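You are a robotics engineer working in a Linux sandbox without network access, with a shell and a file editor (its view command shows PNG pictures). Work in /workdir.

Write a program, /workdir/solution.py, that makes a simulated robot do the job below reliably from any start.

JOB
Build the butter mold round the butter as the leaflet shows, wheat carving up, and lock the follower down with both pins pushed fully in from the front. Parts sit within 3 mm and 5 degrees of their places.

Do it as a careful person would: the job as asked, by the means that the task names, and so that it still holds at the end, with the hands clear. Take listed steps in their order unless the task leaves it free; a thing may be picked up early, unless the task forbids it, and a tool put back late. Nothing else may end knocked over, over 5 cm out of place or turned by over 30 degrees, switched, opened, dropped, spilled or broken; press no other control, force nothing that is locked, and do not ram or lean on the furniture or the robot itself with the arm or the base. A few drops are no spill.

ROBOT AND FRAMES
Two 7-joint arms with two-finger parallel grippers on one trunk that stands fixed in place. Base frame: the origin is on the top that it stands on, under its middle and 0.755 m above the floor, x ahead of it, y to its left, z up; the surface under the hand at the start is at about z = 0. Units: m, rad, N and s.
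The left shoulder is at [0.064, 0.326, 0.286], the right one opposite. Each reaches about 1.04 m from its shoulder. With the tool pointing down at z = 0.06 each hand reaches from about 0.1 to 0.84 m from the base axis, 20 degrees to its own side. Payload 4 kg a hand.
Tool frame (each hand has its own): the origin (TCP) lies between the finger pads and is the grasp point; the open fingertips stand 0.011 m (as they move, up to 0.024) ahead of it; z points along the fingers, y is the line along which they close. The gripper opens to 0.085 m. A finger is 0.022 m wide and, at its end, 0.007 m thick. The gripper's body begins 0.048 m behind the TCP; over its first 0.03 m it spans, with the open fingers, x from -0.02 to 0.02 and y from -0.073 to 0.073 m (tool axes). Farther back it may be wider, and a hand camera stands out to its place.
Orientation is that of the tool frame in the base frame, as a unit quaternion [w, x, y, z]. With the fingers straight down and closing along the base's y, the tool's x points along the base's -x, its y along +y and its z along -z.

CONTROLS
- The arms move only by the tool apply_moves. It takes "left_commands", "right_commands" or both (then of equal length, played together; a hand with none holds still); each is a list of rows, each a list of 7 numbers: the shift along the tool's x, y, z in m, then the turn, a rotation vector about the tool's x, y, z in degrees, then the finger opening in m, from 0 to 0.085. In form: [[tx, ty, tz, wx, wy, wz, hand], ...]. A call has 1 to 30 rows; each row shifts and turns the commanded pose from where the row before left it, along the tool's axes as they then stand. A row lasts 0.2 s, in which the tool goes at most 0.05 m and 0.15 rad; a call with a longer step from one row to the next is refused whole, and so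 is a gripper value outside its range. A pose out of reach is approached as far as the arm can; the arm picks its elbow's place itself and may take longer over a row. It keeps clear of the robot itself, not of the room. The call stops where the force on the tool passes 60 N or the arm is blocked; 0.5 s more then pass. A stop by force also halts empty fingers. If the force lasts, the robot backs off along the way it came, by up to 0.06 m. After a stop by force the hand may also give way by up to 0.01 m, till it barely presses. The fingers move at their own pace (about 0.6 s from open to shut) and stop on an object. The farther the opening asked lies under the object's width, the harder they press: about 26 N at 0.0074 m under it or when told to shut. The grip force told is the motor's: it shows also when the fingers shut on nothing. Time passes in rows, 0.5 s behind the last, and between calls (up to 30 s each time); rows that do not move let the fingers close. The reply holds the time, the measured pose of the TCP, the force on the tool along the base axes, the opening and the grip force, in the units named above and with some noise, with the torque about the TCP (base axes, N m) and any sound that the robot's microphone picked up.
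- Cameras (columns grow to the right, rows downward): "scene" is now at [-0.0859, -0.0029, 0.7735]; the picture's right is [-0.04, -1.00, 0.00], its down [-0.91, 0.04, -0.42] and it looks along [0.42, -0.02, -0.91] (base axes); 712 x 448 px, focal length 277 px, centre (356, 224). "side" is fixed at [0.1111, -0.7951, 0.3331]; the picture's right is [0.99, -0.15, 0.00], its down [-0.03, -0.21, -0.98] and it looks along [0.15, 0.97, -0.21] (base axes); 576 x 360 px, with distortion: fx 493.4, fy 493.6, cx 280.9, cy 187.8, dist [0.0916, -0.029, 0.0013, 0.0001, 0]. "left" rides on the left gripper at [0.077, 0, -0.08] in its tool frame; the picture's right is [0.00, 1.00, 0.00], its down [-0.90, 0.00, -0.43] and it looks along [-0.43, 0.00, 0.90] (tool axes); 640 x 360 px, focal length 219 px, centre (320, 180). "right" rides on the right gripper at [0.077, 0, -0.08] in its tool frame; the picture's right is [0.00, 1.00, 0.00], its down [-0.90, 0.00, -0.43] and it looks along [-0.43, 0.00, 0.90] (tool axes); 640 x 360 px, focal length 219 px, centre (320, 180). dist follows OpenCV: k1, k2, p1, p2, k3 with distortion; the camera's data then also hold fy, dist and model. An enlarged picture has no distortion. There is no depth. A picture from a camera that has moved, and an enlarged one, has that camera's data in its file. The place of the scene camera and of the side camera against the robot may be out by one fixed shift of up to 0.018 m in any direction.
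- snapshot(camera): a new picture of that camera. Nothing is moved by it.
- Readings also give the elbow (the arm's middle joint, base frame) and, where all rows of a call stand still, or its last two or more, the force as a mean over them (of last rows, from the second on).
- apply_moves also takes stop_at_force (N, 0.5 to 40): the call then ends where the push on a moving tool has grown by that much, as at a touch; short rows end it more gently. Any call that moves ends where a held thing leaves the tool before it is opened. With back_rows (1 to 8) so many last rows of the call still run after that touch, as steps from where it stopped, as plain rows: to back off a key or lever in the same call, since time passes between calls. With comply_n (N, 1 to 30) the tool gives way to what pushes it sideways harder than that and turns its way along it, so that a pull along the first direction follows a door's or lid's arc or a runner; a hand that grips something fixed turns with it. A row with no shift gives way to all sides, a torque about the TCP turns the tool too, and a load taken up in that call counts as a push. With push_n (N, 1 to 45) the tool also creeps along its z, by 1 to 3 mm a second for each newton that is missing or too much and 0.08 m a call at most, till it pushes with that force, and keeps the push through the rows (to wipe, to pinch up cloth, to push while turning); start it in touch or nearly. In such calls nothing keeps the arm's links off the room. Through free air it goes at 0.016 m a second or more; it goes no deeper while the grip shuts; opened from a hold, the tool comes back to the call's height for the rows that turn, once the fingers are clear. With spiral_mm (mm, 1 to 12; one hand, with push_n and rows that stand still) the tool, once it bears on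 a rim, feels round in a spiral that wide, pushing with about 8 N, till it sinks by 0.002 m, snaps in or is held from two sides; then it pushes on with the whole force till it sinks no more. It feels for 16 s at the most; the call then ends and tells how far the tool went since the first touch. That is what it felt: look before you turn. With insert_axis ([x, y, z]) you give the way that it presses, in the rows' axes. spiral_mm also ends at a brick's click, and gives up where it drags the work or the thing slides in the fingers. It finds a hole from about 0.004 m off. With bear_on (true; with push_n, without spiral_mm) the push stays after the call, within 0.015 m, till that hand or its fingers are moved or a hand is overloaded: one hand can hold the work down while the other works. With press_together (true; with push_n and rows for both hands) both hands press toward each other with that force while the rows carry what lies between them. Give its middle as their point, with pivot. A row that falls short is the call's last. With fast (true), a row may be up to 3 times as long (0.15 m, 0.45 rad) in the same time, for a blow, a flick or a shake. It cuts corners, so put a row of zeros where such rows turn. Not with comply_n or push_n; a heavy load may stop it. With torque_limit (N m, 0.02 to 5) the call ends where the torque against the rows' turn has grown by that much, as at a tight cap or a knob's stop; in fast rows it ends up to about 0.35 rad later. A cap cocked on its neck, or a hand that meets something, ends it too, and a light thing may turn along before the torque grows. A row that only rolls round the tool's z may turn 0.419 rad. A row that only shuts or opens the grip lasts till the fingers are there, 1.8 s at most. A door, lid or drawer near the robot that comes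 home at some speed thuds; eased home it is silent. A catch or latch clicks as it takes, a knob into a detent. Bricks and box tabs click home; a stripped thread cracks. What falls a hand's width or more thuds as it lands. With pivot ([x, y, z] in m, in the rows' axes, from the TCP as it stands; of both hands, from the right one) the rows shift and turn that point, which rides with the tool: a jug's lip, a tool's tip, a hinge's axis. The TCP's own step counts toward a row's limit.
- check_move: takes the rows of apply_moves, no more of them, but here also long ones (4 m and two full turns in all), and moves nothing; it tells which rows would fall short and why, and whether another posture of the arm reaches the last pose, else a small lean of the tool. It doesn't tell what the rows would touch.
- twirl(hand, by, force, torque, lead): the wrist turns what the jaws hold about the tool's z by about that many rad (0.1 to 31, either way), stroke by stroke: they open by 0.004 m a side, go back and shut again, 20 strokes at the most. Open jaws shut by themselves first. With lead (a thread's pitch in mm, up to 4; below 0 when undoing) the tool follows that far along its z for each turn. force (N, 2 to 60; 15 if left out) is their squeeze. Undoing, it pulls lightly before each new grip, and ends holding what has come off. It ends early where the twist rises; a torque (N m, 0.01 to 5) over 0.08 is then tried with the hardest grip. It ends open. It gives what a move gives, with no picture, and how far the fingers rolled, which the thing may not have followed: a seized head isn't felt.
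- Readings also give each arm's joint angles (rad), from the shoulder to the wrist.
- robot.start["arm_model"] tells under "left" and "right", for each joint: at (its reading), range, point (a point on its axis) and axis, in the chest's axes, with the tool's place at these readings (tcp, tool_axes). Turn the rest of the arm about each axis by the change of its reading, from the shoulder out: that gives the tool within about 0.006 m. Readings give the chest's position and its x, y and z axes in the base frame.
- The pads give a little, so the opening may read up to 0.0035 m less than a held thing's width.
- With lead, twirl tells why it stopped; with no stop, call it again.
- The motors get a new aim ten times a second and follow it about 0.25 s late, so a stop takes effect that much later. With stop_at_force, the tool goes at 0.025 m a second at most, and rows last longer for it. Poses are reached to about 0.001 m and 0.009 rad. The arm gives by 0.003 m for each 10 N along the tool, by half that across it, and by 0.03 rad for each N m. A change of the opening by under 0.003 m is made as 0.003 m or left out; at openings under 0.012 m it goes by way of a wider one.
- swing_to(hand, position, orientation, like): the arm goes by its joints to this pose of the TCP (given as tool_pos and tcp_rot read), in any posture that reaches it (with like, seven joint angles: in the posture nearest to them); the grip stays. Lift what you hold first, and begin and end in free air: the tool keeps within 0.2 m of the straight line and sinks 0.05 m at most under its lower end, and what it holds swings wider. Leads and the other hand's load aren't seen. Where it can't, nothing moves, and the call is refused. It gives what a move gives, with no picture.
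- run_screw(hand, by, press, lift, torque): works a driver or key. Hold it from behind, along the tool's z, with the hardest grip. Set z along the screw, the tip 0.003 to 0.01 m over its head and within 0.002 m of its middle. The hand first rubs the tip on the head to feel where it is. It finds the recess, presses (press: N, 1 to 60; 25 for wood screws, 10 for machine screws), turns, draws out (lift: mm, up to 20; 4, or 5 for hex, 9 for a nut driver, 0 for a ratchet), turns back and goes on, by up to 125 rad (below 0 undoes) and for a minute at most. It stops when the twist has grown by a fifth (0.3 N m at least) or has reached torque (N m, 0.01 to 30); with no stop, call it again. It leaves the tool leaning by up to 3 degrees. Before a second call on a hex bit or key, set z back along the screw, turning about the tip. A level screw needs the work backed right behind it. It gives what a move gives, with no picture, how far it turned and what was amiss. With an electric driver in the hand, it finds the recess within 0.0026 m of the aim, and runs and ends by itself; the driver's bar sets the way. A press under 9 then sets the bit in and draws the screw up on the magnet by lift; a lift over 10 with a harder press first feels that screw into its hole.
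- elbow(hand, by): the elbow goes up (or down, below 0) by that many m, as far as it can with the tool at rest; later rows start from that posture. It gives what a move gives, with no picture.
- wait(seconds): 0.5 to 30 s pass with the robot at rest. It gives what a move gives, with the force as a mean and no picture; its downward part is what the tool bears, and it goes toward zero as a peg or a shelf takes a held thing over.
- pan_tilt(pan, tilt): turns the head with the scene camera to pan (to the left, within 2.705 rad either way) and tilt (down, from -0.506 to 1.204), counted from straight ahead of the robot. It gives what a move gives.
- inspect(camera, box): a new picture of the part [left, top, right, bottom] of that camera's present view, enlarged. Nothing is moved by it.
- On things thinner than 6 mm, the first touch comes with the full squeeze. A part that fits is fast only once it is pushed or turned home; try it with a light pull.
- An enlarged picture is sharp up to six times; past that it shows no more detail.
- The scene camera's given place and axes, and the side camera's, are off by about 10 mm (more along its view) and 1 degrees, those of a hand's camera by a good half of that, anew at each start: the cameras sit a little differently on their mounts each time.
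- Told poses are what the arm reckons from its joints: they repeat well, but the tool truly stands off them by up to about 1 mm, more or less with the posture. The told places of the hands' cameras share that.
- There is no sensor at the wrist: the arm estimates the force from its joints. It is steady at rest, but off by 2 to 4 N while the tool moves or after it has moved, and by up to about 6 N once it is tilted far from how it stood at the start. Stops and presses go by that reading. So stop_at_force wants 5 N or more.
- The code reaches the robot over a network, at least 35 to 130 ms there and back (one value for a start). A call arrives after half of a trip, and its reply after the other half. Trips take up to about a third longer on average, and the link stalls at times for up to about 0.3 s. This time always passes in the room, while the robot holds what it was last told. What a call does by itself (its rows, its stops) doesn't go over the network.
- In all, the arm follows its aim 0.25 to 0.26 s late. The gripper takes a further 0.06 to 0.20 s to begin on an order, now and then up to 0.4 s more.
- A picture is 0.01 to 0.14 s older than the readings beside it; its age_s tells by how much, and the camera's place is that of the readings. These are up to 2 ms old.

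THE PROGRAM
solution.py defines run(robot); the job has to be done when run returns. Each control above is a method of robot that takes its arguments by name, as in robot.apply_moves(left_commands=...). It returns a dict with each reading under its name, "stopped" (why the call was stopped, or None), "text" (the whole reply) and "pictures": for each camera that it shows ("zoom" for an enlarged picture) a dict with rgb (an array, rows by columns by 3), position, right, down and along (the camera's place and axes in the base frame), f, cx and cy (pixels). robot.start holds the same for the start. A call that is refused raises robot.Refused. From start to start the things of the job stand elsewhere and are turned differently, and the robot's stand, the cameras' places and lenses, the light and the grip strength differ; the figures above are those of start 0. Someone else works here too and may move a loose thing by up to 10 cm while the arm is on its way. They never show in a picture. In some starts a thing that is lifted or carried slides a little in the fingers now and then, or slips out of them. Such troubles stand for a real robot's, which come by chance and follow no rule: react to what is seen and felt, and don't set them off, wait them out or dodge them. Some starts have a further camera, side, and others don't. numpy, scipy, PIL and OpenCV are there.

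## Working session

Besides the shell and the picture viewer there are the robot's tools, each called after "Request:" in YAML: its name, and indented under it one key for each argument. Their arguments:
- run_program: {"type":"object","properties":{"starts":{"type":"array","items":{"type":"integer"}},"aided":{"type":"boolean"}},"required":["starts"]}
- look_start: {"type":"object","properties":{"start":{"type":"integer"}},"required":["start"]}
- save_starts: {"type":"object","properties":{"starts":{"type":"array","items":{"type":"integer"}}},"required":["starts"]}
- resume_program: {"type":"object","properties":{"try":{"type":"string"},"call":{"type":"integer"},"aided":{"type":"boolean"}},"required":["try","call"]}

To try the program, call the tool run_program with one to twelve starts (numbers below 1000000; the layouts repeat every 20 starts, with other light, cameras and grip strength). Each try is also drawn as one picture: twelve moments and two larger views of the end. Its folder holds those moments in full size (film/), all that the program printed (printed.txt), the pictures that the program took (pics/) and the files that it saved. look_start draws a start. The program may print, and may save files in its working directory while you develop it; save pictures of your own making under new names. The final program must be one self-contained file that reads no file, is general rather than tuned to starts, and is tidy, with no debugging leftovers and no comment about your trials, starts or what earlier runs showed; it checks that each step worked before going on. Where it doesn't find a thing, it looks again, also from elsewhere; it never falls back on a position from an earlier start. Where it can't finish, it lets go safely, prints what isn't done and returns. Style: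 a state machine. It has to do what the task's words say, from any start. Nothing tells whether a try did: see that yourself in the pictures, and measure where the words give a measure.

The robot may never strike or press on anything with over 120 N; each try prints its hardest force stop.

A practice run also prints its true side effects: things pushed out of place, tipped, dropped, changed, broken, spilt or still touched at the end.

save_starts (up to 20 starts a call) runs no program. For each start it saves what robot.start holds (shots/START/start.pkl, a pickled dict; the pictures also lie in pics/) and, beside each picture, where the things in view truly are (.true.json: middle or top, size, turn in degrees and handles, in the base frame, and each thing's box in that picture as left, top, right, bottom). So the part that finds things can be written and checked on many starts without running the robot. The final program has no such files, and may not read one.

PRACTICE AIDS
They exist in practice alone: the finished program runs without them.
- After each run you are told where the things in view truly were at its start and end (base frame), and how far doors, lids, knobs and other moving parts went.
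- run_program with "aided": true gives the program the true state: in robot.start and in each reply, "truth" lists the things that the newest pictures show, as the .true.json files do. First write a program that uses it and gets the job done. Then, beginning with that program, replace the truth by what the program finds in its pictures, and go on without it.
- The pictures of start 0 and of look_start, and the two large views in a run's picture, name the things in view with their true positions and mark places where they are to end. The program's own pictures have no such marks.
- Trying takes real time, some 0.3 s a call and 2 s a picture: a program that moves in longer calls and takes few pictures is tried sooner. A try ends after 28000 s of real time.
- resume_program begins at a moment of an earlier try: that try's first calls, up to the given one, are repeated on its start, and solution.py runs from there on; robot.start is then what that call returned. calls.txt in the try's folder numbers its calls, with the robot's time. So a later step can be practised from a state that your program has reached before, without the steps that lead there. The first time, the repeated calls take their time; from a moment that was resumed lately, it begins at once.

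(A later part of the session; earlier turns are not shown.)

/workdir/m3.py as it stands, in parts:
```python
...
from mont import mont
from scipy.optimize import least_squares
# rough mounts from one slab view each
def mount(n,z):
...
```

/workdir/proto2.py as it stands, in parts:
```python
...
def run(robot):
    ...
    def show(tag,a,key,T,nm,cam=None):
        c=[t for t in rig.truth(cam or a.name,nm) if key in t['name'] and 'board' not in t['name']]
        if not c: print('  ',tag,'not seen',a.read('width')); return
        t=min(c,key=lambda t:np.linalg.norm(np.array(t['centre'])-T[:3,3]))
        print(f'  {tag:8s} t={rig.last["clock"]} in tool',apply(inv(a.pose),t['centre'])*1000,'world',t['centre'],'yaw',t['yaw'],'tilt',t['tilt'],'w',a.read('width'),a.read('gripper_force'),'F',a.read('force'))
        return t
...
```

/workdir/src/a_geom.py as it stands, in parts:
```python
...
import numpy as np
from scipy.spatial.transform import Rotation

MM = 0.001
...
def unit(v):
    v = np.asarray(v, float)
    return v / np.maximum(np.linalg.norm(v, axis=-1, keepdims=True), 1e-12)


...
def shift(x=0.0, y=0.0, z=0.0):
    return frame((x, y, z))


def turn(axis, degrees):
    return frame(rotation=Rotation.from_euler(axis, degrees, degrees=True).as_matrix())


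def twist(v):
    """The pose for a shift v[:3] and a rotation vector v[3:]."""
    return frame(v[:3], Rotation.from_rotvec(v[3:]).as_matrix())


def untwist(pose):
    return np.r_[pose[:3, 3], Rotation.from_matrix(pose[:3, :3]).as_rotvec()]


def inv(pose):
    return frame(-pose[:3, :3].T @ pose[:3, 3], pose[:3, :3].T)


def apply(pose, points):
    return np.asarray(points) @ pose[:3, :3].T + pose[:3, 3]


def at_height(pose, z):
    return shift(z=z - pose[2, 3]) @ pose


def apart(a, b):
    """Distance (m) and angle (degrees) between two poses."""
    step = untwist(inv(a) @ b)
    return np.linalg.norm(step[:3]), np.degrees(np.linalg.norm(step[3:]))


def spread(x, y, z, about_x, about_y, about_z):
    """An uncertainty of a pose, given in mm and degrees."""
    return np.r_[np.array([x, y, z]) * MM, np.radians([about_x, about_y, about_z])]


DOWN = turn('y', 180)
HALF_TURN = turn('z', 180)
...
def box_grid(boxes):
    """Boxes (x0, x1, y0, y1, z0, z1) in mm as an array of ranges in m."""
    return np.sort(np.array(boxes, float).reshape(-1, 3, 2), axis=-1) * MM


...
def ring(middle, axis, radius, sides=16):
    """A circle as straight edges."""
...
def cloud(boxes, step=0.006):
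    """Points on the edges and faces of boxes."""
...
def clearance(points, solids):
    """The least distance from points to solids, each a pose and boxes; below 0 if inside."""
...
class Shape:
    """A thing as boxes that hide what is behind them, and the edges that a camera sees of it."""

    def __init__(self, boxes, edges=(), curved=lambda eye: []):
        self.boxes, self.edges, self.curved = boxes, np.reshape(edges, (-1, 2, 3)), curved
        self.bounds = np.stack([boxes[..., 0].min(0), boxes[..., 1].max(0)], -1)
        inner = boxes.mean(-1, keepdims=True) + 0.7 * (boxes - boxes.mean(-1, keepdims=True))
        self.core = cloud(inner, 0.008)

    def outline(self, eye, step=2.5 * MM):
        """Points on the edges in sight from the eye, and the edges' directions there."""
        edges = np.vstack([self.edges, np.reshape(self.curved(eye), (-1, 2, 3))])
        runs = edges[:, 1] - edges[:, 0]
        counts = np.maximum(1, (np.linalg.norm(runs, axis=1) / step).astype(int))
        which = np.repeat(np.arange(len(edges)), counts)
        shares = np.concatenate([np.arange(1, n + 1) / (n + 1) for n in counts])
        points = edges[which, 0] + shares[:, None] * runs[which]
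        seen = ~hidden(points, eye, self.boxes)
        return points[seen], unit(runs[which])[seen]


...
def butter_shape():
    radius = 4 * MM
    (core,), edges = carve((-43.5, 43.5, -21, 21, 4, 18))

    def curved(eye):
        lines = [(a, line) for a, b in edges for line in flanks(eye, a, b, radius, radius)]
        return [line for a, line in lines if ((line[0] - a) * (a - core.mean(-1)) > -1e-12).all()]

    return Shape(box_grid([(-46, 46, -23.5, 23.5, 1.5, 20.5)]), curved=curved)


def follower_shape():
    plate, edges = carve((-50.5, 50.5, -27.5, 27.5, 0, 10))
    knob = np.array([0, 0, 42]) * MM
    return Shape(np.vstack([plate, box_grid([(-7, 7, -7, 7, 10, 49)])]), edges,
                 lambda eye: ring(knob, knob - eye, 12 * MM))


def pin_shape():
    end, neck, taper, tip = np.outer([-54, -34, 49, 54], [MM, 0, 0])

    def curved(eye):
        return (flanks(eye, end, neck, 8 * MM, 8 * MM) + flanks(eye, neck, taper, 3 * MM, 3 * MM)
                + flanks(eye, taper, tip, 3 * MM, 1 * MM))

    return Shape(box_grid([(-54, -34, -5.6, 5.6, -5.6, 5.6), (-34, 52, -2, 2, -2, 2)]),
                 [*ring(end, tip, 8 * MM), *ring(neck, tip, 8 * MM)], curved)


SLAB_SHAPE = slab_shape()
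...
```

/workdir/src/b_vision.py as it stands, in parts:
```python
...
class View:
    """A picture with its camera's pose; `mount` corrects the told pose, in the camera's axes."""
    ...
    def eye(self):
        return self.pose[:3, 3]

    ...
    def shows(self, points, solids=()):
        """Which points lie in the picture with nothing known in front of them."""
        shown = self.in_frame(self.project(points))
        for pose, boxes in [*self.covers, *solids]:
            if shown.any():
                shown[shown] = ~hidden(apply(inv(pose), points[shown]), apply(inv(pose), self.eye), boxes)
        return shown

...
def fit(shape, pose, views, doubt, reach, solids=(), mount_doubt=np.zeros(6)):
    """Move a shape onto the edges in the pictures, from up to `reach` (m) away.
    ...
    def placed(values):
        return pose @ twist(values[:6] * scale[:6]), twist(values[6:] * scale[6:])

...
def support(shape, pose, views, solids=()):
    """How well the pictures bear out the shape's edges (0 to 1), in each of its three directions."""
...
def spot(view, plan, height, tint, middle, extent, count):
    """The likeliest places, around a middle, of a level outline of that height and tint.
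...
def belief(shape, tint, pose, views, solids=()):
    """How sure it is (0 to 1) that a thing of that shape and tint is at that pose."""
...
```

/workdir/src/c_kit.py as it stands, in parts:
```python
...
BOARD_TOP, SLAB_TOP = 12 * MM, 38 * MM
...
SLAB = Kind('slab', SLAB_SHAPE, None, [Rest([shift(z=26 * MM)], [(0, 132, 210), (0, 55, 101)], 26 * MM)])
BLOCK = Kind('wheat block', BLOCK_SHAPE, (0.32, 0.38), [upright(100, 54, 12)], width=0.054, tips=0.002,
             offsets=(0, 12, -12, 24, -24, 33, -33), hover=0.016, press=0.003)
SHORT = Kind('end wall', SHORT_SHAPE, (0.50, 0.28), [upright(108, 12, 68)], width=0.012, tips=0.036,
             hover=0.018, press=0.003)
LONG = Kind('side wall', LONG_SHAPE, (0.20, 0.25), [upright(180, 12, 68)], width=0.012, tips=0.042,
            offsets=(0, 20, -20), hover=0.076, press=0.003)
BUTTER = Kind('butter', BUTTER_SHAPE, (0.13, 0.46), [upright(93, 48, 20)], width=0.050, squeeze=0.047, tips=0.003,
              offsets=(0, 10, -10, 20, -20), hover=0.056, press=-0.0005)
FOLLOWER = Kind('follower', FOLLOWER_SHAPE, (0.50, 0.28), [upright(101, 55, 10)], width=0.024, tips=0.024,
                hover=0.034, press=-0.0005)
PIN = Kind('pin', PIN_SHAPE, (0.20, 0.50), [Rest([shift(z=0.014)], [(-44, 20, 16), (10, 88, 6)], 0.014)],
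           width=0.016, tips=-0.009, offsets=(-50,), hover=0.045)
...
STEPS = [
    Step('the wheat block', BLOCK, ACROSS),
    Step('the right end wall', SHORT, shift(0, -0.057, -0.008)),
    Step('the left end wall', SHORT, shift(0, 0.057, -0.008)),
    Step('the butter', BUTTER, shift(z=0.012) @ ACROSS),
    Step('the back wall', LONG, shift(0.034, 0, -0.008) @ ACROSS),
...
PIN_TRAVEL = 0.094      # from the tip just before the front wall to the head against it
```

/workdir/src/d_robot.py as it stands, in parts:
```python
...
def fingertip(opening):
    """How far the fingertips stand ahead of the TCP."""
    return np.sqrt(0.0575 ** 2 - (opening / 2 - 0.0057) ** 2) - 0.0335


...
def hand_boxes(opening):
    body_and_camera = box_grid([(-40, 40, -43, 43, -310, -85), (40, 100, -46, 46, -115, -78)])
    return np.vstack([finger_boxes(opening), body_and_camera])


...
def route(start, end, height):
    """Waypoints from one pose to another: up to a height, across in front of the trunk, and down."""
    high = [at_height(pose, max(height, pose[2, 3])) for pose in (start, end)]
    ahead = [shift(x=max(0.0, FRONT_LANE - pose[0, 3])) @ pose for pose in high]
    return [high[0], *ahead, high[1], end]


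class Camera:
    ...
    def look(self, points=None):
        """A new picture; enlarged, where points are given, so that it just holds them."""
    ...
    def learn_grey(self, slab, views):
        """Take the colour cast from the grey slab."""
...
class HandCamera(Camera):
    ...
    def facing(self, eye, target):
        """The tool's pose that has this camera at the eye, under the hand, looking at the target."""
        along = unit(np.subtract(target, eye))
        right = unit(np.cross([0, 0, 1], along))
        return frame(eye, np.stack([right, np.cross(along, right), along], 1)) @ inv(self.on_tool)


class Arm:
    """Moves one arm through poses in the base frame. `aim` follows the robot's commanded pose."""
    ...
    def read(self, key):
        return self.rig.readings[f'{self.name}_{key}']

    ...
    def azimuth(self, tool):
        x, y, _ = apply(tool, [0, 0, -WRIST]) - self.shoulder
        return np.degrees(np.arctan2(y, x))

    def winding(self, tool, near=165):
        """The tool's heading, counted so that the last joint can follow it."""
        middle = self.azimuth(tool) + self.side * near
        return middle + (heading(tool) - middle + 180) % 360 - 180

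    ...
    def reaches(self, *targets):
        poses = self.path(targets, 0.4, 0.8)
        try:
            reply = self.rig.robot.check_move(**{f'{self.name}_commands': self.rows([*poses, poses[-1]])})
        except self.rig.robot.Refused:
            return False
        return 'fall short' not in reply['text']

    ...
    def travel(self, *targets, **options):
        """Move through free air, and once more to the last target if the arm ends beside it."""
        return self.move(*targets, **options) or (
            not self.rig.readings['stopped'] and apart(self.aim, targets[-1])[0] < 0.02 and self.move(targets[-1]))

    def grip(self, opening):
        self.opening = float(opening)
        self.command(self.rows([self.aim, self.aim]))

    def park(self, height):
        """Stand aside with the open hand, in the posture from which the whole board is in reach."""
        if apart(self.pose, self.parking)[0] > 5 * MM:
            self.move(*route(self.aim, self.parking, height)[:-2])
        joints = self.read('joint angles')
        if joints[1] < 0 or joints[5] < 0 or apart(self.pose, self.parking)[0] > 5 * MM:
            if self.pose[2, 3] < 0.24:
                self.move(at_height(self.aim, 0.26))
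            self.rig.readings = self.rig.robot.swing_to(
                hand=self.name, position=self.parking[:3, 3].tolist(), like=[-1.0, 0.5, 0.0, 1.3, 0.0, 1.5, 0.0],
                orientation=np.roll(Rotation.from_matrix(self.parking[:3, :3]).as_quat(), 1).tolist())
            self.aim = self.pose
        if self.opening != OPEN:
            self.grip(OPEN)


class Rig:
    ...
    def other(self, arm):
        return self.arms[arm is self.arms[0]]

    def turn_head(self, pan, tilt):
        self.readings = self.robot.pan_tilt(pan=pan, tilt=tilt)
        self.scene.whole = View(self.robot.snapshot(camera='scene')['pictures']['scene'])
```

```bash
cd /workdir; df -h . | tail -1; python3 - <<'EOF'
s=open('src/d_robot.py').read()
s=s.replace("self.move(*route(self.aim, self.parking, height)[:-2])","self.move(*route(self.aim, self.parking, height))")
open('src/d_robot.py','w').write(s)
s=open('src/a_geom.py').read()
s=s.replace('''    """A thing as boxes that hide what is behind them, and the edges that a camera sees of it."""

    def __init__(self, boxes, edges=(), curved=lambda eye: []):
        self.boxes, self.edges, self.curved = boxes, np.reshape(edges, (-1, 2, 3)), curved
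        self.bounds = np.stack([boxes[..., 0].min(0), boxes[..., 1].max(0)], -1)
''','''    """A thing as boxes within it, boxes around it (its bulk), and its straight and curved edges."""

    def __init__(self, boxes, edges=(), curved=lambda eye: [], bulk=None):
        self.boxes, self.edges, self.curved = boxes, np.reshape(edges, (-1, 2, 3)), curved
        self.bulk = boxes if bulk is None else box_grid(bulk)
        self.corners = cloud(self.bulk, 1.0)
''')
s=s.replace("return Shape(box_grid([(-46, 46, -23.5, 23.5, 1.5, 20.5)]), curved=curved)","return Shape(box_grid([(-46, 46, -23.5, 23.5, 1.5, 20.5)]), curved=curved, bulk=[(-47.5, 47.5, -25, 25, 0, 22)])")
s=s.replace('''                 lambda eye: ring(knob, knob - eye, 12 * MM))''','''                 lambda eye: ring(knob, knob - eye, 12 * MM),
                 bulk=[(-50.5, 50.5, -27.5, 27.5, 0, 10), (-12, 12, -12, 12, 10, 54)])''')
s=s.replace('''[*ring(end, tip, 8 * MM), *ring(neck, tip, 8 * MM)], curved)''','''[*ring(end, tip, 8 * MM), *ring(neck, tip, 8 * MM)], curved,
                 bulk=[(-54, -34, -8, 8, -8, 8), (-34, 54, -3, 3, -3, 3)])''')
open('src/a_geom.py','w').write(s)
s=open('src/a_geom.py').read()
s=s.replace("from scipy.spatial.transform import Rotation","from scipy.optimize import least_squares\nfrom scipy.spatial.transform import Rotation")
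open('src/a_geom.py','w').write(s)
EOF
cat > src/e_job.py <<'EOF'


# ---------------------------------------------------------------- finding things

WORK_MIDDLE, WORK_EXTENT = (0.28, 0.0), (0.22, 0.47)
SURE = 0.5              # the belief from which a thing counts as seen
LOOSE = spread(8, 8, 8, 6, 6, 6)
FIXED = np.zeros(6)


@dataclass(eq=False)
class Part:
    kind: Kind
    pose: np.ndarray

    @property
    def solid(self):
        return self.pose, self.kind.shape.bulk

    @property
    def corners(self):
        return apply(self.pose, self.kind.shape.corners)

    @property
    def middle(self):
        return self.corners.mean(0)


def around(points, margin):
    """The corners of a box that holds the points with a margin."""
    return cloud(np.stack([points.min(0) - margin, points.max(0) + margin], -1)[None], 10.0)


def levelled(pose, height):
    """The pose set upright at a height, with its x turned away from the robot."""
    yaw = np.degrees(np.arctan2(pose[1, 0], pose[0, 0]))
    return shift(*pose[:2, 3], height) @ turn('z', (yaw + 90) % 180 - 90)


def best_fit(kind, guesses, views, doubt, reach, solids=()):
    """Fit a part from each guess; gives the belief and the pose of the best fit."""
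    poses = [fit(kind.shape, guess, views, doubt, reach, solids) for guess in guesses]
    return max(((belief(kind.shape, kind.tint, pose, views, solids), pose) for pose in poses), key=lambda found: found[0])


def search(kind, view, middle, extent, grounds, solids=(), count=5):
    """Parts of a kind lying around a middle, on one of the ground heights: (belief, pose), the surest first."""
    found = []
    for ground, rest in itertools.product(grounds, kind.rests):
        for place in spot(view, rest.plan, ground + rest.top, kind.tint, middle, extent, count):
            guesses = [place @ shift(z=ground) @ pose for pose in rest.poses]
            sure, pose = best_fit(kind, guesses, [view], LOOSE, 6 * MM, solids)
            if sure > SURE and np.mean([clearance(point[None], solids) < 0 for point in apply(pose, kind.shape.core[::9])]) < 0.2:
                found.append((sure, pose))
    return sorted(found, key=lambda item: -item[0])


def hand_eye(views, sightings):
    """A camera's correction on its mount, and the slab's pose, from the slab as seen in each view."""
    def unpack(values):
        return twist(values[:6]), levelled(sightings[0], SLAB_TOP) @ twist([*values[6:8], 0, 0, 0, values[8]])

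    def misses(values):
        mount, slab = unpack(values)
        seen = [untwist(inv(slab) @ view.pose @ mount @ inv(view.pose) @ pose) for view, pose in zip(views, sightings)]
        return np.r_[np.ravel(seen / spread(1, 1, 1, 1, 1, 0.5)), values[:6] / spread(6, 6, 12, 1, 1, 1)]

    return unpack(least_squares(misses, np.zeros(9), loss='soft_l1').x)


# ---------------------------------------------------------------- the job

@dataclass(eq=False)
class Grasp:
    arm: Arm
    variant: np.ndarray     # the turn of the part that leaves its look unchanged, under which it is taken
    hold: np.ndarray        # the tool's pose in the part's axes
    place: np.ndarray       # where the part is let go, in the slab's axes
    name: tuple             # tells this way of taking the part from the others


class GiveUp(Exception):
    pass


class Job:
    """The state machine: each state is a method that returns the next state."""

    TRIES = 8

    def __init__(self, robot):
        self.rig = Rig(robot)
        self.slab = None            # the pose of the slab's top
        self.placed = {}            # the steps done: their parts' poses in the slab's axes
        self.loose = []             # the parts known to lie about
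        self.mistaken = []          # what looked like a part from afar only
        self.step = self.part = self.grasp = self.holding = None
        self.tries, self.failed_grasps = 0, []

    def run(self):
        state = self.prepare
        try:
            while state:
                state = state()
        except (GiveUp, self.rig.robot.Refused) as reason:
            self.give_up(reason)

    # ------------------------------------------------------------ what is where

    def parts(self):
        """Everything known to stand there, but for the part at hand."""
        built = [Part(step.kind, self.slab @ pose) for step, pose in self.placed.items()]
        return [Part(SLAB, self.slab), *built, *(part for part in self.loose if part is not self.part)]

    def solids(self):
        return [part.solid for part in self.parts()]

    def obstacles(self):
        """The solids, and a fence before the leaflet and what stands beside it."""
        return [*self.solids(), (shift(self.slab[0, 3]), box_grid([(280, 600, -800, 800, 0, 400)]))]

    def skyline(self, start, end, margin=0.13):
        """The height of the tallest thing near the way from one pose to another."""
        way = np.linspace(start[:2, 3], end[:2, 3], 20)
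        corners = np.vstack([part.corners for part in [*self.parts(), *self.loose]])
        near = np.linalg.norm(corners[:, None, :2] - way, axis=-1).min(1) < margin
        return corners[near, 2].max(initial=SLAB_TOP)

    def way(self, start, end, hanging=0.025):
        """Waypoints over everything, for a tool with something hanging that far below it."""
        return route(start, end, self.skyline(start, end) + hanging + 0.03)

    def park(self, *arms):
        for arm in arms:
            arm.park(self.skyline(arm.aim, arm.parking) + 0.06 if self.slab is not None else 0.3)

    def work_area(self):
        return around(np.array([[*WORK_MIDDLE, 0.04]]), np.array([*WORK_EXTENT, 0.04]))

    def other_views(self):
        """Pictures from elsewhere, for when the scene camera doesn't show a thing."""
        yield self.rig.scene.look()
        for arm in self.rig.arms:
            for x, y in ((0.26, 0.26), (0.30, 0.05), (0.24, -0.16)):
                tool = shift(x, y * arm.side, 0.24) @ turn('z', 180) @ DOWN
                if arm.reaches(*route(arm.aim, tool, 0.24)) and arm.travel(*route(arm.aim, tool, 0.24)):
                    yield arm.camera.look()
            self.park(arm)

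    def measure_slab(self, view):
        """Follow the slab, which stands loose, in a picture of the working hand. Tells whether it was seen."""
        solids = self.solids()[1:] + ([self.part.solid] if self.part else [])
        sure, pose = best_fit(SLAB, [self.slab], [view], spread(3, 3, 0.7, 0.1, 0.1, 1), 5 * MM, solids)
        if sure > SURE:
            self.slab = pose
        return sure > SURE

    def align(self, view):
        """Correct a picture's pose by the slab in it. Tells whether the slab is where it was."""
        solids = self.solids()[1:] + ([self.part.solid] if self.part else [])
        fit(SLAB_SHAPE, self.slab, [view], FIXED, 4 * MM, solids, mount_doubt=spread(2, 2, 2, 0.15, 0.15, 0.15))
        return support(SLAB_SHAPE, self.slab, [view], solids) > SURE

    def both_views(self, arm):
        """The mold and the part at hand, seen by the working hand and from the side by the other."""
        own = arm.camera.look()
        self.measure_slab(own)
        side = self.rig.other(arm).camera.look(np.vstack([Part(SLAB, self.slab).corners, around(self.part.corners, 0.01)]))
        return [own, side] if self.align(side) else [own]

    def watch(self, arm):
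        """Bring a hand to where its camera looks at the mold from the side."""
        middle = self.slab[:3, 3] + [-0.03 if self.step.kind is PIN else 0, 0, 0.05]
        for x, y, z in ((0.12, 0.33, 0.23), (0.16, 0.38, 0.25), (0.06, 0.40, 0.27)):
            tool = arm.camera.facing(middle + [x, y * arm.side, z], middle)
            if apart(arm.aim, tool)[0] < 0.02 or (arm.reaches(tool) and arm.travel(tool)):
                return

    # ------------------------------------------------------------ states: getting ready

    def prepare(self):
        self.rig.turn_head(0.0, 1.13)
        self.park(*self.rig.arms)
        return self.find_slab

    def find_slab(self):
        scene_view = self.rig.scene.look(self.work_area())
        for view in itertools.chain([scene_view], self.other_views()):
            found = search(SLAB, view, WORK_MIDDLE, WORK_EXTENT, [BOARD_TOP])
            if found:
                self.slab = levelled(found[0][1], SLAB_TOP)
                break
        else:
            raise GiveUp('the slab was not found')
        for arm in self.rig.arms:
            self.park(self.rig.other(arm))
            if not any(self.calibrate(arm) for _ in range(3)):
                raise GiveUp(f'the {arm.name} camera does not show the slab')
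        self.park(*self.rig.arms)
        self.calibrate_scene()
        return self.next_step

    def calibrate(self, arm):
        """Learn how a hand's camera sits, by looking at the slab from all sides."""
        arm.camera.mount, views, sightings = np.eye(4), [], []
        ahead = arm.azimuth(self.slab @ DOWN) + 180 * arm.side
        for y, z, yaw in ((0.06, 0.19, 0), (0, 0.19, 130), (0, 0.16, 45), (0, 0.19, -45), (0, 0.16, -130), (-0.06, 0.18, 0)):
            tool = shift(self.slab[0, 3], self.slab[1, 3] + y * arm.side, z) @ turn('z', ahead + yaw * arm.side) @ DOWN
            arm.travel(*route(arm.aim, tool, z))
            view = arm.camera.look()
            found = search(SLAB, view, self.slab[:3, 3], (0.06, 0.06), [BOARD_TOP], count=3)
            if found:
                pose = found[0][1]
                views.append(view)
                sightings.append(pose if (inv(levelled(pose, 0)) @ pose)[0, 0] > 0 else pose @ HALF_TURN)
                self.slab = levelled(pose, SLAB_TOP)
        if len(views) < 4:
            return False
        mount, slab = hand_eye(views, sightings)
        told = views[0].pose
        for view in views:
            view.pose = view.pose @ mount
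        self.slab = fit(SLAB_SHAPE, slab, views, spread(3, 3, 0, 0, 0, 1), 3 * MM, mount_doubt=spread(3, 3, 3, 0.5, 0.5, 0.5))
        arm.camera.mount = inv(told) @ views[0].pose
        arm.camera.learn_grey(self.slab, views)
        return support(SLAB_SHAPE, self.slab, views) > 0.7

    def calibrate_scene(self):
        view = self.rig.scene.look(self.work_area())
        told = view.pose
        for _, pose in search(SLAB, view, self.slab[:3, 3], (0.06, 0.06), [BOARD_TOP])[:1]:
            view.pose = shift(*self.slab[:3, 3] - pose[:3, 3]) @ told
            fit(SLAB_SHAPE, self.slab, [view], FIXED, 4 * MM, mount_doubt=spread(12, 12, 15, 0.8, 0.8, 0.8))
            self.rig.scene.mount = inv(told) @ view.pose
            self.rig.scene.learn_grey(self.slab, [view])

    # ------------------------------------------------------------ states: fetching a part

    def next_step(self):
        self.step = next((step for step in STEPS if step not in self.placed), None)
        self.part, self.tries, self.failed_grasps = None, 0, []
        return self.find_part if self.step else self.finish

    def find_part(self):
        self.tries += 1
        if self.tries > self.TRIES:
            raise GiveUp(f'{self.step.name} could not be put in')
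        self.park(*self.rig.arms)
        self.part = None
        view = self.rig.scene.look(self.work_area())
        self.loose = [part for part in self.loose if self.still_there(part, view)]
        for kind in dict.fromkeys(step.kind for step in STEPS if step.kind is not PIN or self.step.kind is PIN):
            self.take_stock(kind, view, [BOARD_TOP])
        views = itertools.chain([view], self.other_views())
        while not any(part.kind is self.step.kind for part in self.loose):
            view = next(views, None)
            if view is None:
                raise GiveUp(f'{self.step.name} was not found')
            self.take_stock(self.step.kind, view, [BOARD_TOP, 0.0, SLAB_TOP])
        self.park(*self.rig.arms)
        self.part = next(part for part in self.loose if part.kind is self.step.kind)
        return self.plan_grasp

    def still_there(self, part, view):
        solids = [other.solid for other in self.parts() if other is not part]
        if view.shows(apply(part.pose, part.kind.shape.core), solids).mean() < 0.4:
            return True
        sure, pose = best_fit(part.kind, [part.pose], [view], spread(4, 4, 2, 1, 1, 2), 4 * MM, solids)
        return sure > SURE and apart(pose, part.pose)[0] < 7 * MM

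    def take_stock(self, kind, view, grounds):
        """Add the parts of a kind that a picture shows and that aren't known yet."""
        def missing():
            wanted = sum(step.kind is kind and step not in self.placed for step in STEPS)
            return wanted > sum(part.kind is kind for part in self.loose)

        if missing():
            for _, pose in search(kind, view, WORK_MIDDLE, WORK_EXTENT, grounds, self.solids(), count=8):
                part = Part(kind, pose)
                known = [other for other in self.loose + self.mistaken if other.kind is kind]
                if missing() and not any(clearance(part.middle[None], [other.solid]) < 8 * MM for other in known):
                    self.loose.append(part)

    def grasps(self):
        """The ways to take the part at hand and put it in its place, with their costs."""
        kind, place = self.step.kind, self.step.place
        if kind is PIN:
            self.part.pose = rolled_level(self.part.pose)
            variants = [(turn('x', roll), abs(roll) * 0.015) for roll in (0, 25, -25)]
            turns = [(lean, yaw, abs(lean) * 0.015 + (yaw == 0) * 0.4) for lean in (0, 20, 35, 45, -20) for yaw in (180, 0)]
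        else:
            variants = [(np.eye(4), 0), (HALF_TURN, 0)]
            turns = [(lean, yaw, abs(lean) * 0.03 + yaw * 0.002) for lean in (0, 20, -20, 35, -35)
                     for yaw in ((0, 90) if kind is FOLLOWER else (0,)) if not (lean and yaw)]
        obstacles, hand = self.obstacles(), cloud(hand_boxes(kind.width + 0.010), 0.008)
        for offset, (lean, yaw, turn_cost) in itertools.product(kind.offsets, turns):
            lowest = kind.tips + 0.011 * abs(np.sin(np.radians(lean)))
            hold = (shift(offset * MM, 0, lowest) @ turn('y', lean) @ turn('z', yaw)
                    @ shift(z=fingertip(kind.width)) @ DOWN)
            points = apply(hold, hand)
            if kind is PIN:
                places = [shift(-short * MM) @ place for short in range(8, 20, 2)]
                places = [pose for pose in places if clearance(apply(self.slab @ pose, points), obstacles) > 1.5 * MM][:1]
            else:
                places = [place, place @ HALF_TURN]
            places = [(pose, clearance(apply(self.slab @ pose, points), obstacles)) for pose in places]
            for v, (variant, variant_cost) in enumerate(variants):
                source = self.part.pose @ variant
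                taking = clearance(apply(source, points), obstacles)
                for (pose, putting), arm in itertools.product(places, self.rig.arms):
                    room, tools = min(taking, putting), (source @ hold, self.slab @ pose @ hold)
                    ease = min(arm.ease(shift(z=z) @ tool) for tool in tools for z in (0, 0.08))
                    if room > -1 * MM and ease > -0.4:
                        cost = (turn_cost + variant_cost + abs(offset) * 0.01 - 250 * min(room, 4 * MM) - ease
                                + 0.001 * abs(arm.winding(tools[0]) - arm.winding(tools[1])))
                        yield cost, Grasp(arm, variant, hold, pose, (arm.name, offset, lean, yaw, v))

    def plan_grasp(self):
        options = sorted(self.grasps(), key=lambda option: option[0] + 0.7 * self.failed_grasps.count(option[1].name))
        for _, self.grasp in options[:25]:
            arm, tool = self.grasp.arm, self.taking()
            there = self.way(arm.aim, self.viewpoint()) + [at_height(tool, self.viewpoint()[2, 3]), tool]
            if arm.reaches(*there, *self.carrying(tool), *self.lining_up()):
                return self.approach
        self.loose.remove(self.part)
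        return self.find_part

    def taking(self):
        return self.part.pose @ self.grasp.variant @ self.grasp.hold

    def viewpoint(self):
        """A pose for a first look at the part at hand, from a little to the side."""
        tool = self.taking()
        over = at_height(tool, max(self.skyline(tool, tool) + 0.055, tool[2, 3] + 0.09))
        aside = [shift(*0.05 * side * unit(tool[:3, 1] * [1, 1, 0])) @ over for side in (1, -1)]
        return max(aside, key=lambda pose: self.grasp.arm.ease(pose) + 8 * min(pose[0, 3], 0.25) - 2 * abs(pose[1, 3]))

    def lining_up(self):
        """The tool's poses with the part lined up before its place, and in its place."""
        end = self.slab @ self.grasp.place @ self.grasp.hold
        if self.step.kind is PIN:
            return [self.slab @ shift(-PIN_TRAVEL) @ self.step.place @ self.grasp.hold, end]
        return [shift(z=self.step.kind.hover) @ end, end]

    def carrying(self, start):
        """Waypoints for carrying the part from a pose to well over its place."""
        end = shift(z=0.045 if self.step.kind is PIN else 0.03) @ self.lining_up()[0]
        hanging = end[2, 3] - apply(end @ inv(self.grasp.hold), self.step.kind.shape.corners)[:, 2].min()
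        return self.way(start, end, max(hanging, 0.025))

    def approach(self):
        """Look at the part from two sides on the way down to it."""
        arm, part, kind = self.grasp.arm, self.part, self.step.kind
        if not arm.travel(*self.way(arm.aim, self.viewpoint()), opening=kind.width + 0.010):
            return self.grasp_failed()
        solids, planned = self.solids(), part.pose
        first = arm.camera.look(around(part.corners, 0.03))
        sure, pose = best_fit(kind, [planned], [first], LOOSE, 8 * MM, solids)
        ground = min(max(part.corners[:, 2].min(), 0.0), SLAB_TOP)
        found = search(kind, first, part.middle, (0.02, 0.02), [BOARD_TOP if abs(ground - BOARD_TOP) < 0.01 else ground], solids, 3)
        if found and found[0][0] > sure + 0.03:
            sure, pose = found[0][0], nearest_twin(kind, found[0][1], planned)
        if sure < SURE:
            return self.part_missing()
        part.pose = rolled_level(pose) if kind is PIN else pose
        if apart(part.pose, planned)[0] > 0.02 or apart(part.pose, planned)[1] > 25:
            return self.find_part
        lift = part.corners[:, 2].max() + 0.008 - apply(self.taking(), [0, 0, fingertip(arm.opening)])[2]
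        over = self.taking() @ inv(self.grasp.hold) @ shift(z=max(lift, 0.02)) @ self.grasp.hold
        if not arm.travel(at_height(over, max(arm.aim[2, 3], over[2, 3])), over, step=0.02):
            return self.grasp_failed()
        second = arm.camera.look(around(part.corners, 0.012))
        pose = fit(kind.shape, part.pose, [first, second], LOOSE, 4 * MM, solids)
        if belief(kind.shape, kind.tint, pose, [second], solids) < SURE:
            self.loose.remove(part)
            return self.find_part
        part.pose = rolled_level(pose) if kind is PIN else pose
        return self.take

    def part_missing(self):
        self.loose.remove(self.part)
        self.mistaken.append(self.part)
        return self.find_part

    def grasp_failed(self):
        self.failed_grasps.append(self.grasp.name)
        return self.find_part

    def take(self):
        arm, part, kind = self.grasp.arm, self.part, self.step.kind
        tool = self.taking()
        over = tool @ inv(self.grasp.hold) @ shift(z=arm.aim[2, 3] - tool[2, 3]) @ self.grasp.hold
        if clearance(apply(tool, cloud(hand_boxes(arm.opening), 0.008)), self.obstacles()) < -1.5 * MM:
            return self.find_part
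        if not arm.move(over, tool, step=0.005, guard=7):
            arm.move(over)
            return self.grasp_failed()
        sure, pose = best_fit(kind, [part.pose], [arm.camera.look()], spread(4, 4, 1, 1, 1, 3), 5 * MM, self.solids())
        if sure < 0.7 * SURE or apart(pose, part.pose)[0] > 4 * MM:
            arm.move(over)
            self.loose.remove(part)
            return self.find_part
        arm.grip(kind.squeeze)
        if not self.holds():
            arm.grip(kind.width + 0.010)
            arm.move(over)
            return self.grasp_failed()
        self.loose.remove(part)
        self.holding, self.mistaken = tool, []
        return self.carry

    def holds(self):
        arm = self.grasp.arm
        return abs(arm.width - self.step.kind.width) < 4 * MM and arm.read('gripper_force') > 1.5

    # ------------------------------------------------------------ states: putting it in

    def carry(self):
        arm = self.grasp.arm
        if arm.move(shift(z=0.015) @ arm.aim, step=0.008):
            arm.travel(*self.carrying(arm.aim))
        if not self.holds():
            return self.dropped
        self.watch(self.rig.other(arm))
        return self.insert

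    def dropped(self):
        print(f'{self.step.name} slipped out of the fingers; looking for it')
        self.holding = None
        self.grasp.arm.move(shift(z=0.03) @ self.grasp.arm.aim)
        return self.find_part

    def measure_hold(self):
        """See how the part sits in the fingers, where it may have slid. Tells whether it was seen."""
        arm, kind = self.grasp.arm, self.step.kind
        self.part.pose = arm.pose @ inv(self.grasp.hold)
        views = self.both_views(arm)
        guesses = [shift(z=-slide * MM) @ self.part.pose for slide in range(-4, 29, 4)]
        doubt = {PIN: spread(3, 1, 4, 0, 5, 1), FOLLOWER: spread(2, 2, 4, 4, 4, 4)}.get(kind, spread(3, 0.5, 4, 0.5, 4, 0.5))
        sure, pose = best_fit(kind, guesses, views, doubt, 4 * MM, self.solids())
        if sure > SURE:
            self.part.pose, self.grasp.hold = pose, inv(pose) @ arm.pose
        return sure > SURE

    def insert(self):
        arm, kind = self.grasp.arm, self.step.kind
        for attempt in range(5):
            if not self.holds():
                return self.dropped
            if not self.measure_hold():
                arm.travel(shift(z=0.01) @ arm.aim)
                continue
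            start, end = self.lining_up()
            if attempt == 0 or apart(arm.aim, start)[0] > 4 * MM:
                arm.travel(at_height(start, max(start[2, 3], arm.aim[2, 3])), start, step=0.015)
                if not (self.holds() and self.measure_hold()):
                    continue
                start, end = self.lining_up()
            first_bit = shift(*0.003 * unit(end[:3, 3] - start[:3, 3])) @ start
            arm.move(first_bit, shift(z=-kind.press) @ end, step=0.005, guard=7)
            if apart(arm.pose, end)[0] < 2.5 * MM or not self.holds():
                return self.let_go
            arm.travel(start, step=0.01)
        return self.put_back

    def put_back(self):
        """Return the part to where it was taken, to take it anew."""
        arm = self.grasp.arm
        self.failed_grasps.append(self.grasp.name)
        arm.travel(*self.way(arm.aim, shift(z=0.04) @ self.holding, 0.09))
        arm.move(self.holding, step=0.005, guard=7)
        arm.grip(self.step.kind.width + 0.010)
        self.holding = None
        return self.find_part

    def let_go(self):
        arm, kind = self.grasp.arm, self.step.kind
        self.part.pose = arm.pose @ inv(self.grasp.hold)
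        arm.grip(kind.width + 0.010)
        self.holding = None
        if kind is PIN:
            arm.move(self.slab @ shift(-0.022) @ inv(self.slab) @ arm.aim, step=0.01)
        arm.move(shift(z=0.02) @ arm.aim, step=0.008)
        arm.move(at_height(arm.aim, max(arm.aim[2, 3], self.skyline(arm.aim, arm.aim, 0.08) + 0.05, 0.16)))
        return self.check

    def check(self):
        """See whether the part that was let go sits in its place."""
        kind, place = self.step.kind, self.step.place
        views = self.both_views(self.grasp.arm)
        goal = nearest_twin(kind, self.slab @ place, self.part.pose)
        if kind is PIN:
            guesses = [goal @ shift(-out * MM) for out in range(0, 29, 4)]
            sure, pose = best_fit(kind, guesses, views, spread(4, 1, 1, 0, 1, 1), 3 * MM, self.solids())
        else:
            guesses = [self.part.pose, *(shift(z=high * MM) @ goal for high in (0, 4, 8))]
            sure, pose = best_fit(kind, guesses, views, spread(3, 3, 3, 3, 3, 3), 4 * MM, self.solids())
        if sure < SURE:
            return self.find_part
        self.part.pose = pose
        distance, angle = apart(goal, pose)
        if kind is PIN and (inv(goal) @ pose)[0, 3] < -1.2 * MM:
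            return self.push_pin
        if distance > 2.5 * MM or angle > 4:
            self.loose.append(self.part)
            return self.find_part
        self.placed[self.step] = inv(self.slab) @ pose
        return self.next_step

    def push_pin(self):
        """Push the pin home with the side of the shut fingers."""
        self.tries += 1
        if self.tries > self.TRIES:
            raise GiveUp(f'{self.step.name} does not go fully in')
        home = self.slab @ self.step.place
        out = (inv(home) @ self.part.pose)[0, 3]
        worker = self.grasp.arm
        for arm, yaw in itertools.product((worker, self.rig.other(worker)), (180, 0)):
            if arm is not self.grasp.arm:
                self.park(worker, arm)
                self.grasp.arm = arm
            fingers = shift(-0.054 - 0.011, 0, fingertip(0.0) - 0.007) @ turn('z', yaw) @ DOWN
            behind, end = home @ shift(out - 0.010) @ fingers, home @ shift(1.2 * MM) @ fingers
            over = at_height(behind, 0.17)
            there = self.way(arm.aim, over) if arm is not worker else [at_height(arm.aim, 0.17), over]
            if arm.reaches(*there, behind, end):
                arm.travel(*there, opening=0.0)
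                if arm.travel(behind, step=0.02):
                    arm.move(end, step=0.002, guard=7)
                arm.move(behind, over, step=0.02)
                arm.grip(0.05)
                self.watch(self.rig.other(arm))
                return self.check
        raise GiveUp(f'{self.step.name} is out of reach for pushing')

    # ------------------------------------------------------------ states: ending

    def finish(self):
        self.park(*self.rig.arms)
        print('The mold is built and both pins are in.')

    def give_up(self, reason):
        try:
            if self.holding is not None:
                self.put_back()
            self.park(*self.rig.arms)
        except self.rig.robot.Refused:
            print('The arms could not be moved aside.')
        print(f'Stopped: {reason}. Not done:', ', '.join(step.name for step in STEPS if step not in self.placed))


def rolled_level(pose):
    """The pose of a round thing, rolled about its x so that its y lies level."""
    return pose @ turn('x', np.degrees(np.arctan2(-pose[2, 1], pose[2, 2])))


def nearest_twin(kind, pose, other):
    """Of the poses under which a part looks the same, the one nearest to another."""
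    return pose if kind is PIN else min((pose, pose @ HALF_TURN), key=lambda twin: apart(twin, other)[1])


def run(robot):
    Job(robot).run()
EOF
cat > src/z_dev.py <<'EOF'


# ---- development logging
import pickle, time, os
np.set_printoptions(precision=1, suppress=True, linewidth=220)
K6 = np.array([1e3, 1e3, 1e3, 57.296, 57.296, 57.296])
LOG = open('log.txt', 'w', buffering=1); TRUTH = {}; COUNT = [0]
def log(*a): print(*a, file=LOG)
KEY = {'wheat': BLOCK, 'short': SHORT, 'long': LONG, 'worked': BUTTER, 'follower': FOLLOWER, 'pin': PIN, 'slab': SLAB}
class Spy:
    def __init__(s, robot): s.robot = robot; s.start = robot.start; s.Refused = robot.Refused; s.n = 0; s.last = {}
    def __getattr__(s, name):
        def call(**kw):
            s.n += 1
            try: r = getattr(s.robot, name)(**kw)
            except s.Refused as e: log('    REFUSED', name, e); raise
            if name == 'check_move' and 'fall short' in r['text']: log('    check:', r['text'][:150])
            if r.get('stopped'): log(f'    #{s.n} {name} stopped:', r['stopped'][:95])
            if name == 'swing_to': log('    swing', kw['hand'], s.last.get(kw['hand'] + '_joint angles'), '->', r[kw['hand'] + '_joint angles'])
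            if 'clock' in r:
                s.last = r
                ex = [l for l in r['text'].split('\n') if not l.startswith(('stopped', 'left', 'right', 'chest', 'head', 'clock'))]
                if ex: log(f'    #{s.n} text', str(ex)[:200])
            if r.get('truth') and r.get('pictures'):
                t = r['truth']; t = t['things'] if isinstance(t, dict) else t
                for k, kind in KEY.items():
                    new = [u for u in t if k in u['name']]
                    if new: TRUTH[kind] = new
            return r
        return call
def versus(kind, pose):
    if kind not in TRUTH: return ''
    b = kind.shape.corners; c = apply(pose, (b.min(0) + b.max(0)) / 2)
    if kind is SLAB: c = c + [0, 0, 0.003]
    t = min(TRUTH[kind], key=lambda t: np.linalg.norm(t['centre'] - c))
    return f"err {(c - t['centre']) * 1000} (true yaw {t['yaw']} tilt {t['tilt']})"
def ptxt(pose):
    e = Rotation.from_matrix(pose[:3, :3]).as_euler('ZYX', degrees=True)
    return f'{pose[:3, 3] * 1000} {e}'
def pack(v): return dict(png=cv2.imencode('.png', v.raw)[1], pose=v.pose, f=v.f, centre=v.centre, covers=v.covers, grey=v.grey)
_vinit = View.__init__
def vinit(s, picture, *a, **k): _vinit(s, picture, *a, **k); s.raw = picture['rgb']
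View.__init__ = vinit
_best = best_fit
def best_fit(kind, guesses, views, doubt, reach, solids=()):
    import sys
    who = sys._getframe(1).f_code.co_name; sure, pose = _best(kind, guesses, views, doubt, reach, solids)
    if who != 'search' and (who != 'still_there' or sure < 0.65):
        COUNT[0] += 1
        log(f'    [{COUNT[0]}] {who} {kind.name} {sure:.2f}', [round(float(belief(kind.shape, kind.tint, pose, [v], solids)), 2) for v in views] if len(views) > 1 else '', ptxt(pose), versus(kind, pose))
        if who not in ('measure_slab', 'still_there') or sure < 0.6:
            pickle.dump(dict(kind=kind.name, guesses=guesses, views=[pack(v) for v in views], doubt=doubt, reach=reach, solids=solids, pose=pose, truth=TRUTH.get(kind)), open(f'fit{COUNT[0]}.pkl', 'wb'))
    return sure, pose
_search = search
def search(kind, view, middle, extent, *a, **k):
    found = _search(kind, view, middle, extent, *a, **k)
    if kind is not SLAB or not found or found[0][0] < 0.75:
        log('    search', kind.name, extent[0], [(round(float(s), 2), *(p[:3, 3] * 1000).round().astype(int).tolist()) for s, p in found[:4]])
    return found
_move = Arm.move
def move(s, *t, **k):
    ok = _move(s, *t, **k)
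    if not ok or k.get('guard'): log('    move', s.name, ok, 'off', (s.pose[:3, 3] - t[-1][:3, 3]) * 1000, round(apart(s.pose, t[-1])[1], 1), s.read('force'), s.read('joint angles') if not k.get('guard') else '')
    return ok
Arm.move = move
def run(robot):
    spy = Spy(robot); job = Job(spy); t0 = time.time(); trail = []
    for name in STATES:
        def wrap(f=getattr(job, name), name=name):
            trail.append(name)
            log(f"{name} #{spy.n} t={job.rig.readings['clock']} real={time.time() - t0:.0f}", job.step.name if job.step and name == 'find_part' else '',
                job.grasp.name if name == 'approach' else '', (ptxt(job.part.pose), versus(job.part.kind, job.part.pose)) if name == 'take' else '',
                (job.grasp.arm.width, job.grasp.arm.read('gripper_force')) if name in ('carry', 'insert', 'dropped') else '')
            return f()
        setattr(job, name, wrap)
    globals().get('RESUME', lambda job: None)(job)
    job.run()
    for c in (job.rig.scene, *(a.camera for a in job.rig.arms)): log(c.name, untwist(c.mount) * K6, np.array(c.grey) * 100)
    for s, p in job.placed.items(): log(s.name, untwist(inv(nearest_twin(s.kind, s.place, p)) @ p) * K6)
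    print({n: trail.count(n) for n in ('find_part', 'approach', 'carry', 'dropped', 'put_back', 'push_pin')}, round(time.time() - t0))
STATES = [n for n in 'prepare find_slab find_part plan_grasp approach take carry dropped insert put_back let_go check push_pin finish turn_over'.split() if hasattr(Job, n)]
EOF
cat > build.sh <<'EOF'
#!/bin/bash
cd /workdir; cat src/a_geom.py src/b_vision.py src/c_kit.py src/d_robot.py src/e_job.py > solution.py
[ "$1" = dev ] && cat src/z_dev.py >> solution.py
python3 -m py_compile solution.py && wc -l solution.py
EOF
chmod +x build.sh; ./build.sh dev
```

```text
/dev/vda        252G  2.0G   80G   3% /
1339 solution.py
```

Request:
run_program:
  starts: [4]
  aided: true

```text
start 4: the program ran to its end; ended at 682 s after 331 calls; force stops 0; side effects: none; picture: runs/013_start4/film.png
truly, at the start (base frame, m): carved wheat block middle [0.196, 0.317, 0.018], turned 178.0 degrees; short end wall middle [0.355, 0.315, 0.046], turned 0.0 degrees; long side wall middle [0.33, -0.185, 0.046], turned -90.0 degrees; locking pin middle [0.236, -0.14, 0.03], turned -90.0 degrees; short end wall middle [0.355, 0.25, 0.046], turned 0.0 degrees; long side wall middle [0.395, -0.185, 0.046], turned -90.0 degrees; locking pin middle [0.236, -0.215, 0.03], turned -90.0 degrees; worked butter middle [0.388, 0.095, 0.023], turned -90.0 degrees; follower middle [0.3, 0.185, 0.039], turned 0.0 degrees; dinner candle middle [0.693, 0.418, 0.238], turned 109.0 degrees; dinner candle middle [0.628, 0.573, 0.238], turned 119.0 degrees; leaflet middle [0.665, 0.1, 0.133], turned -90.0 degrees; soapstone slab middle [0.265, 0.03, 0.028], turned -90.0 degrees; butter making board middle [0.3, 0.03, 0.017], turned -90.0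 degrees; candlestick middle [0.693, 0.417, 0.07], turned -75.0 degrees; candlestick middle [0.629, 0.572, 0.07], turned -65.0 degrees
truly, at the end (base frame, m): carved wheat block middle [0.265, 0.03, 0.044], turned -90.0 degrees; short end wall middle [0.266, 0.087, 0.064], turned 0.0 degrees; long side wall middle [0.299, 0.029, 0.064], turned -90.0 degrees; locking pin middle [0.236, -0.14, 0.03], turned -90.0 degrees; short end wall middle [0.266, -0.027, 0.064], turned 0.0 degrees; long side wall middle [0.231, 0.029, 0.064], turned -90.0 degrees; locking pin middle [0.236, -0.215, 0.03], turned -90.0 degrees; worked butter middle [0.264, 0.03, 0.061], turned -90.0 degrees; follower middle [0.265, 0.03, 0.099], turned -90.0 degrees; dinner candle middle [0.628, 0.573, 0.238], turned 119.0 degrees; dinner candle middle [0.693, 0.418, 0.238], turned 109.0 degrees
truly, parts that move: serving turntable turns from 0 (shut) to 360 (open) degrees: -0 at the start, -0 to -0 on the way, -0 at the end
Stopped: the left pin could not be put in. Not done: the left pin, the right pin
{'find_part': 19, 'approach': 18, 'carry': 8, 'dropped': 0, 'put_back': 0, 'push_pin': 0} 611
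```

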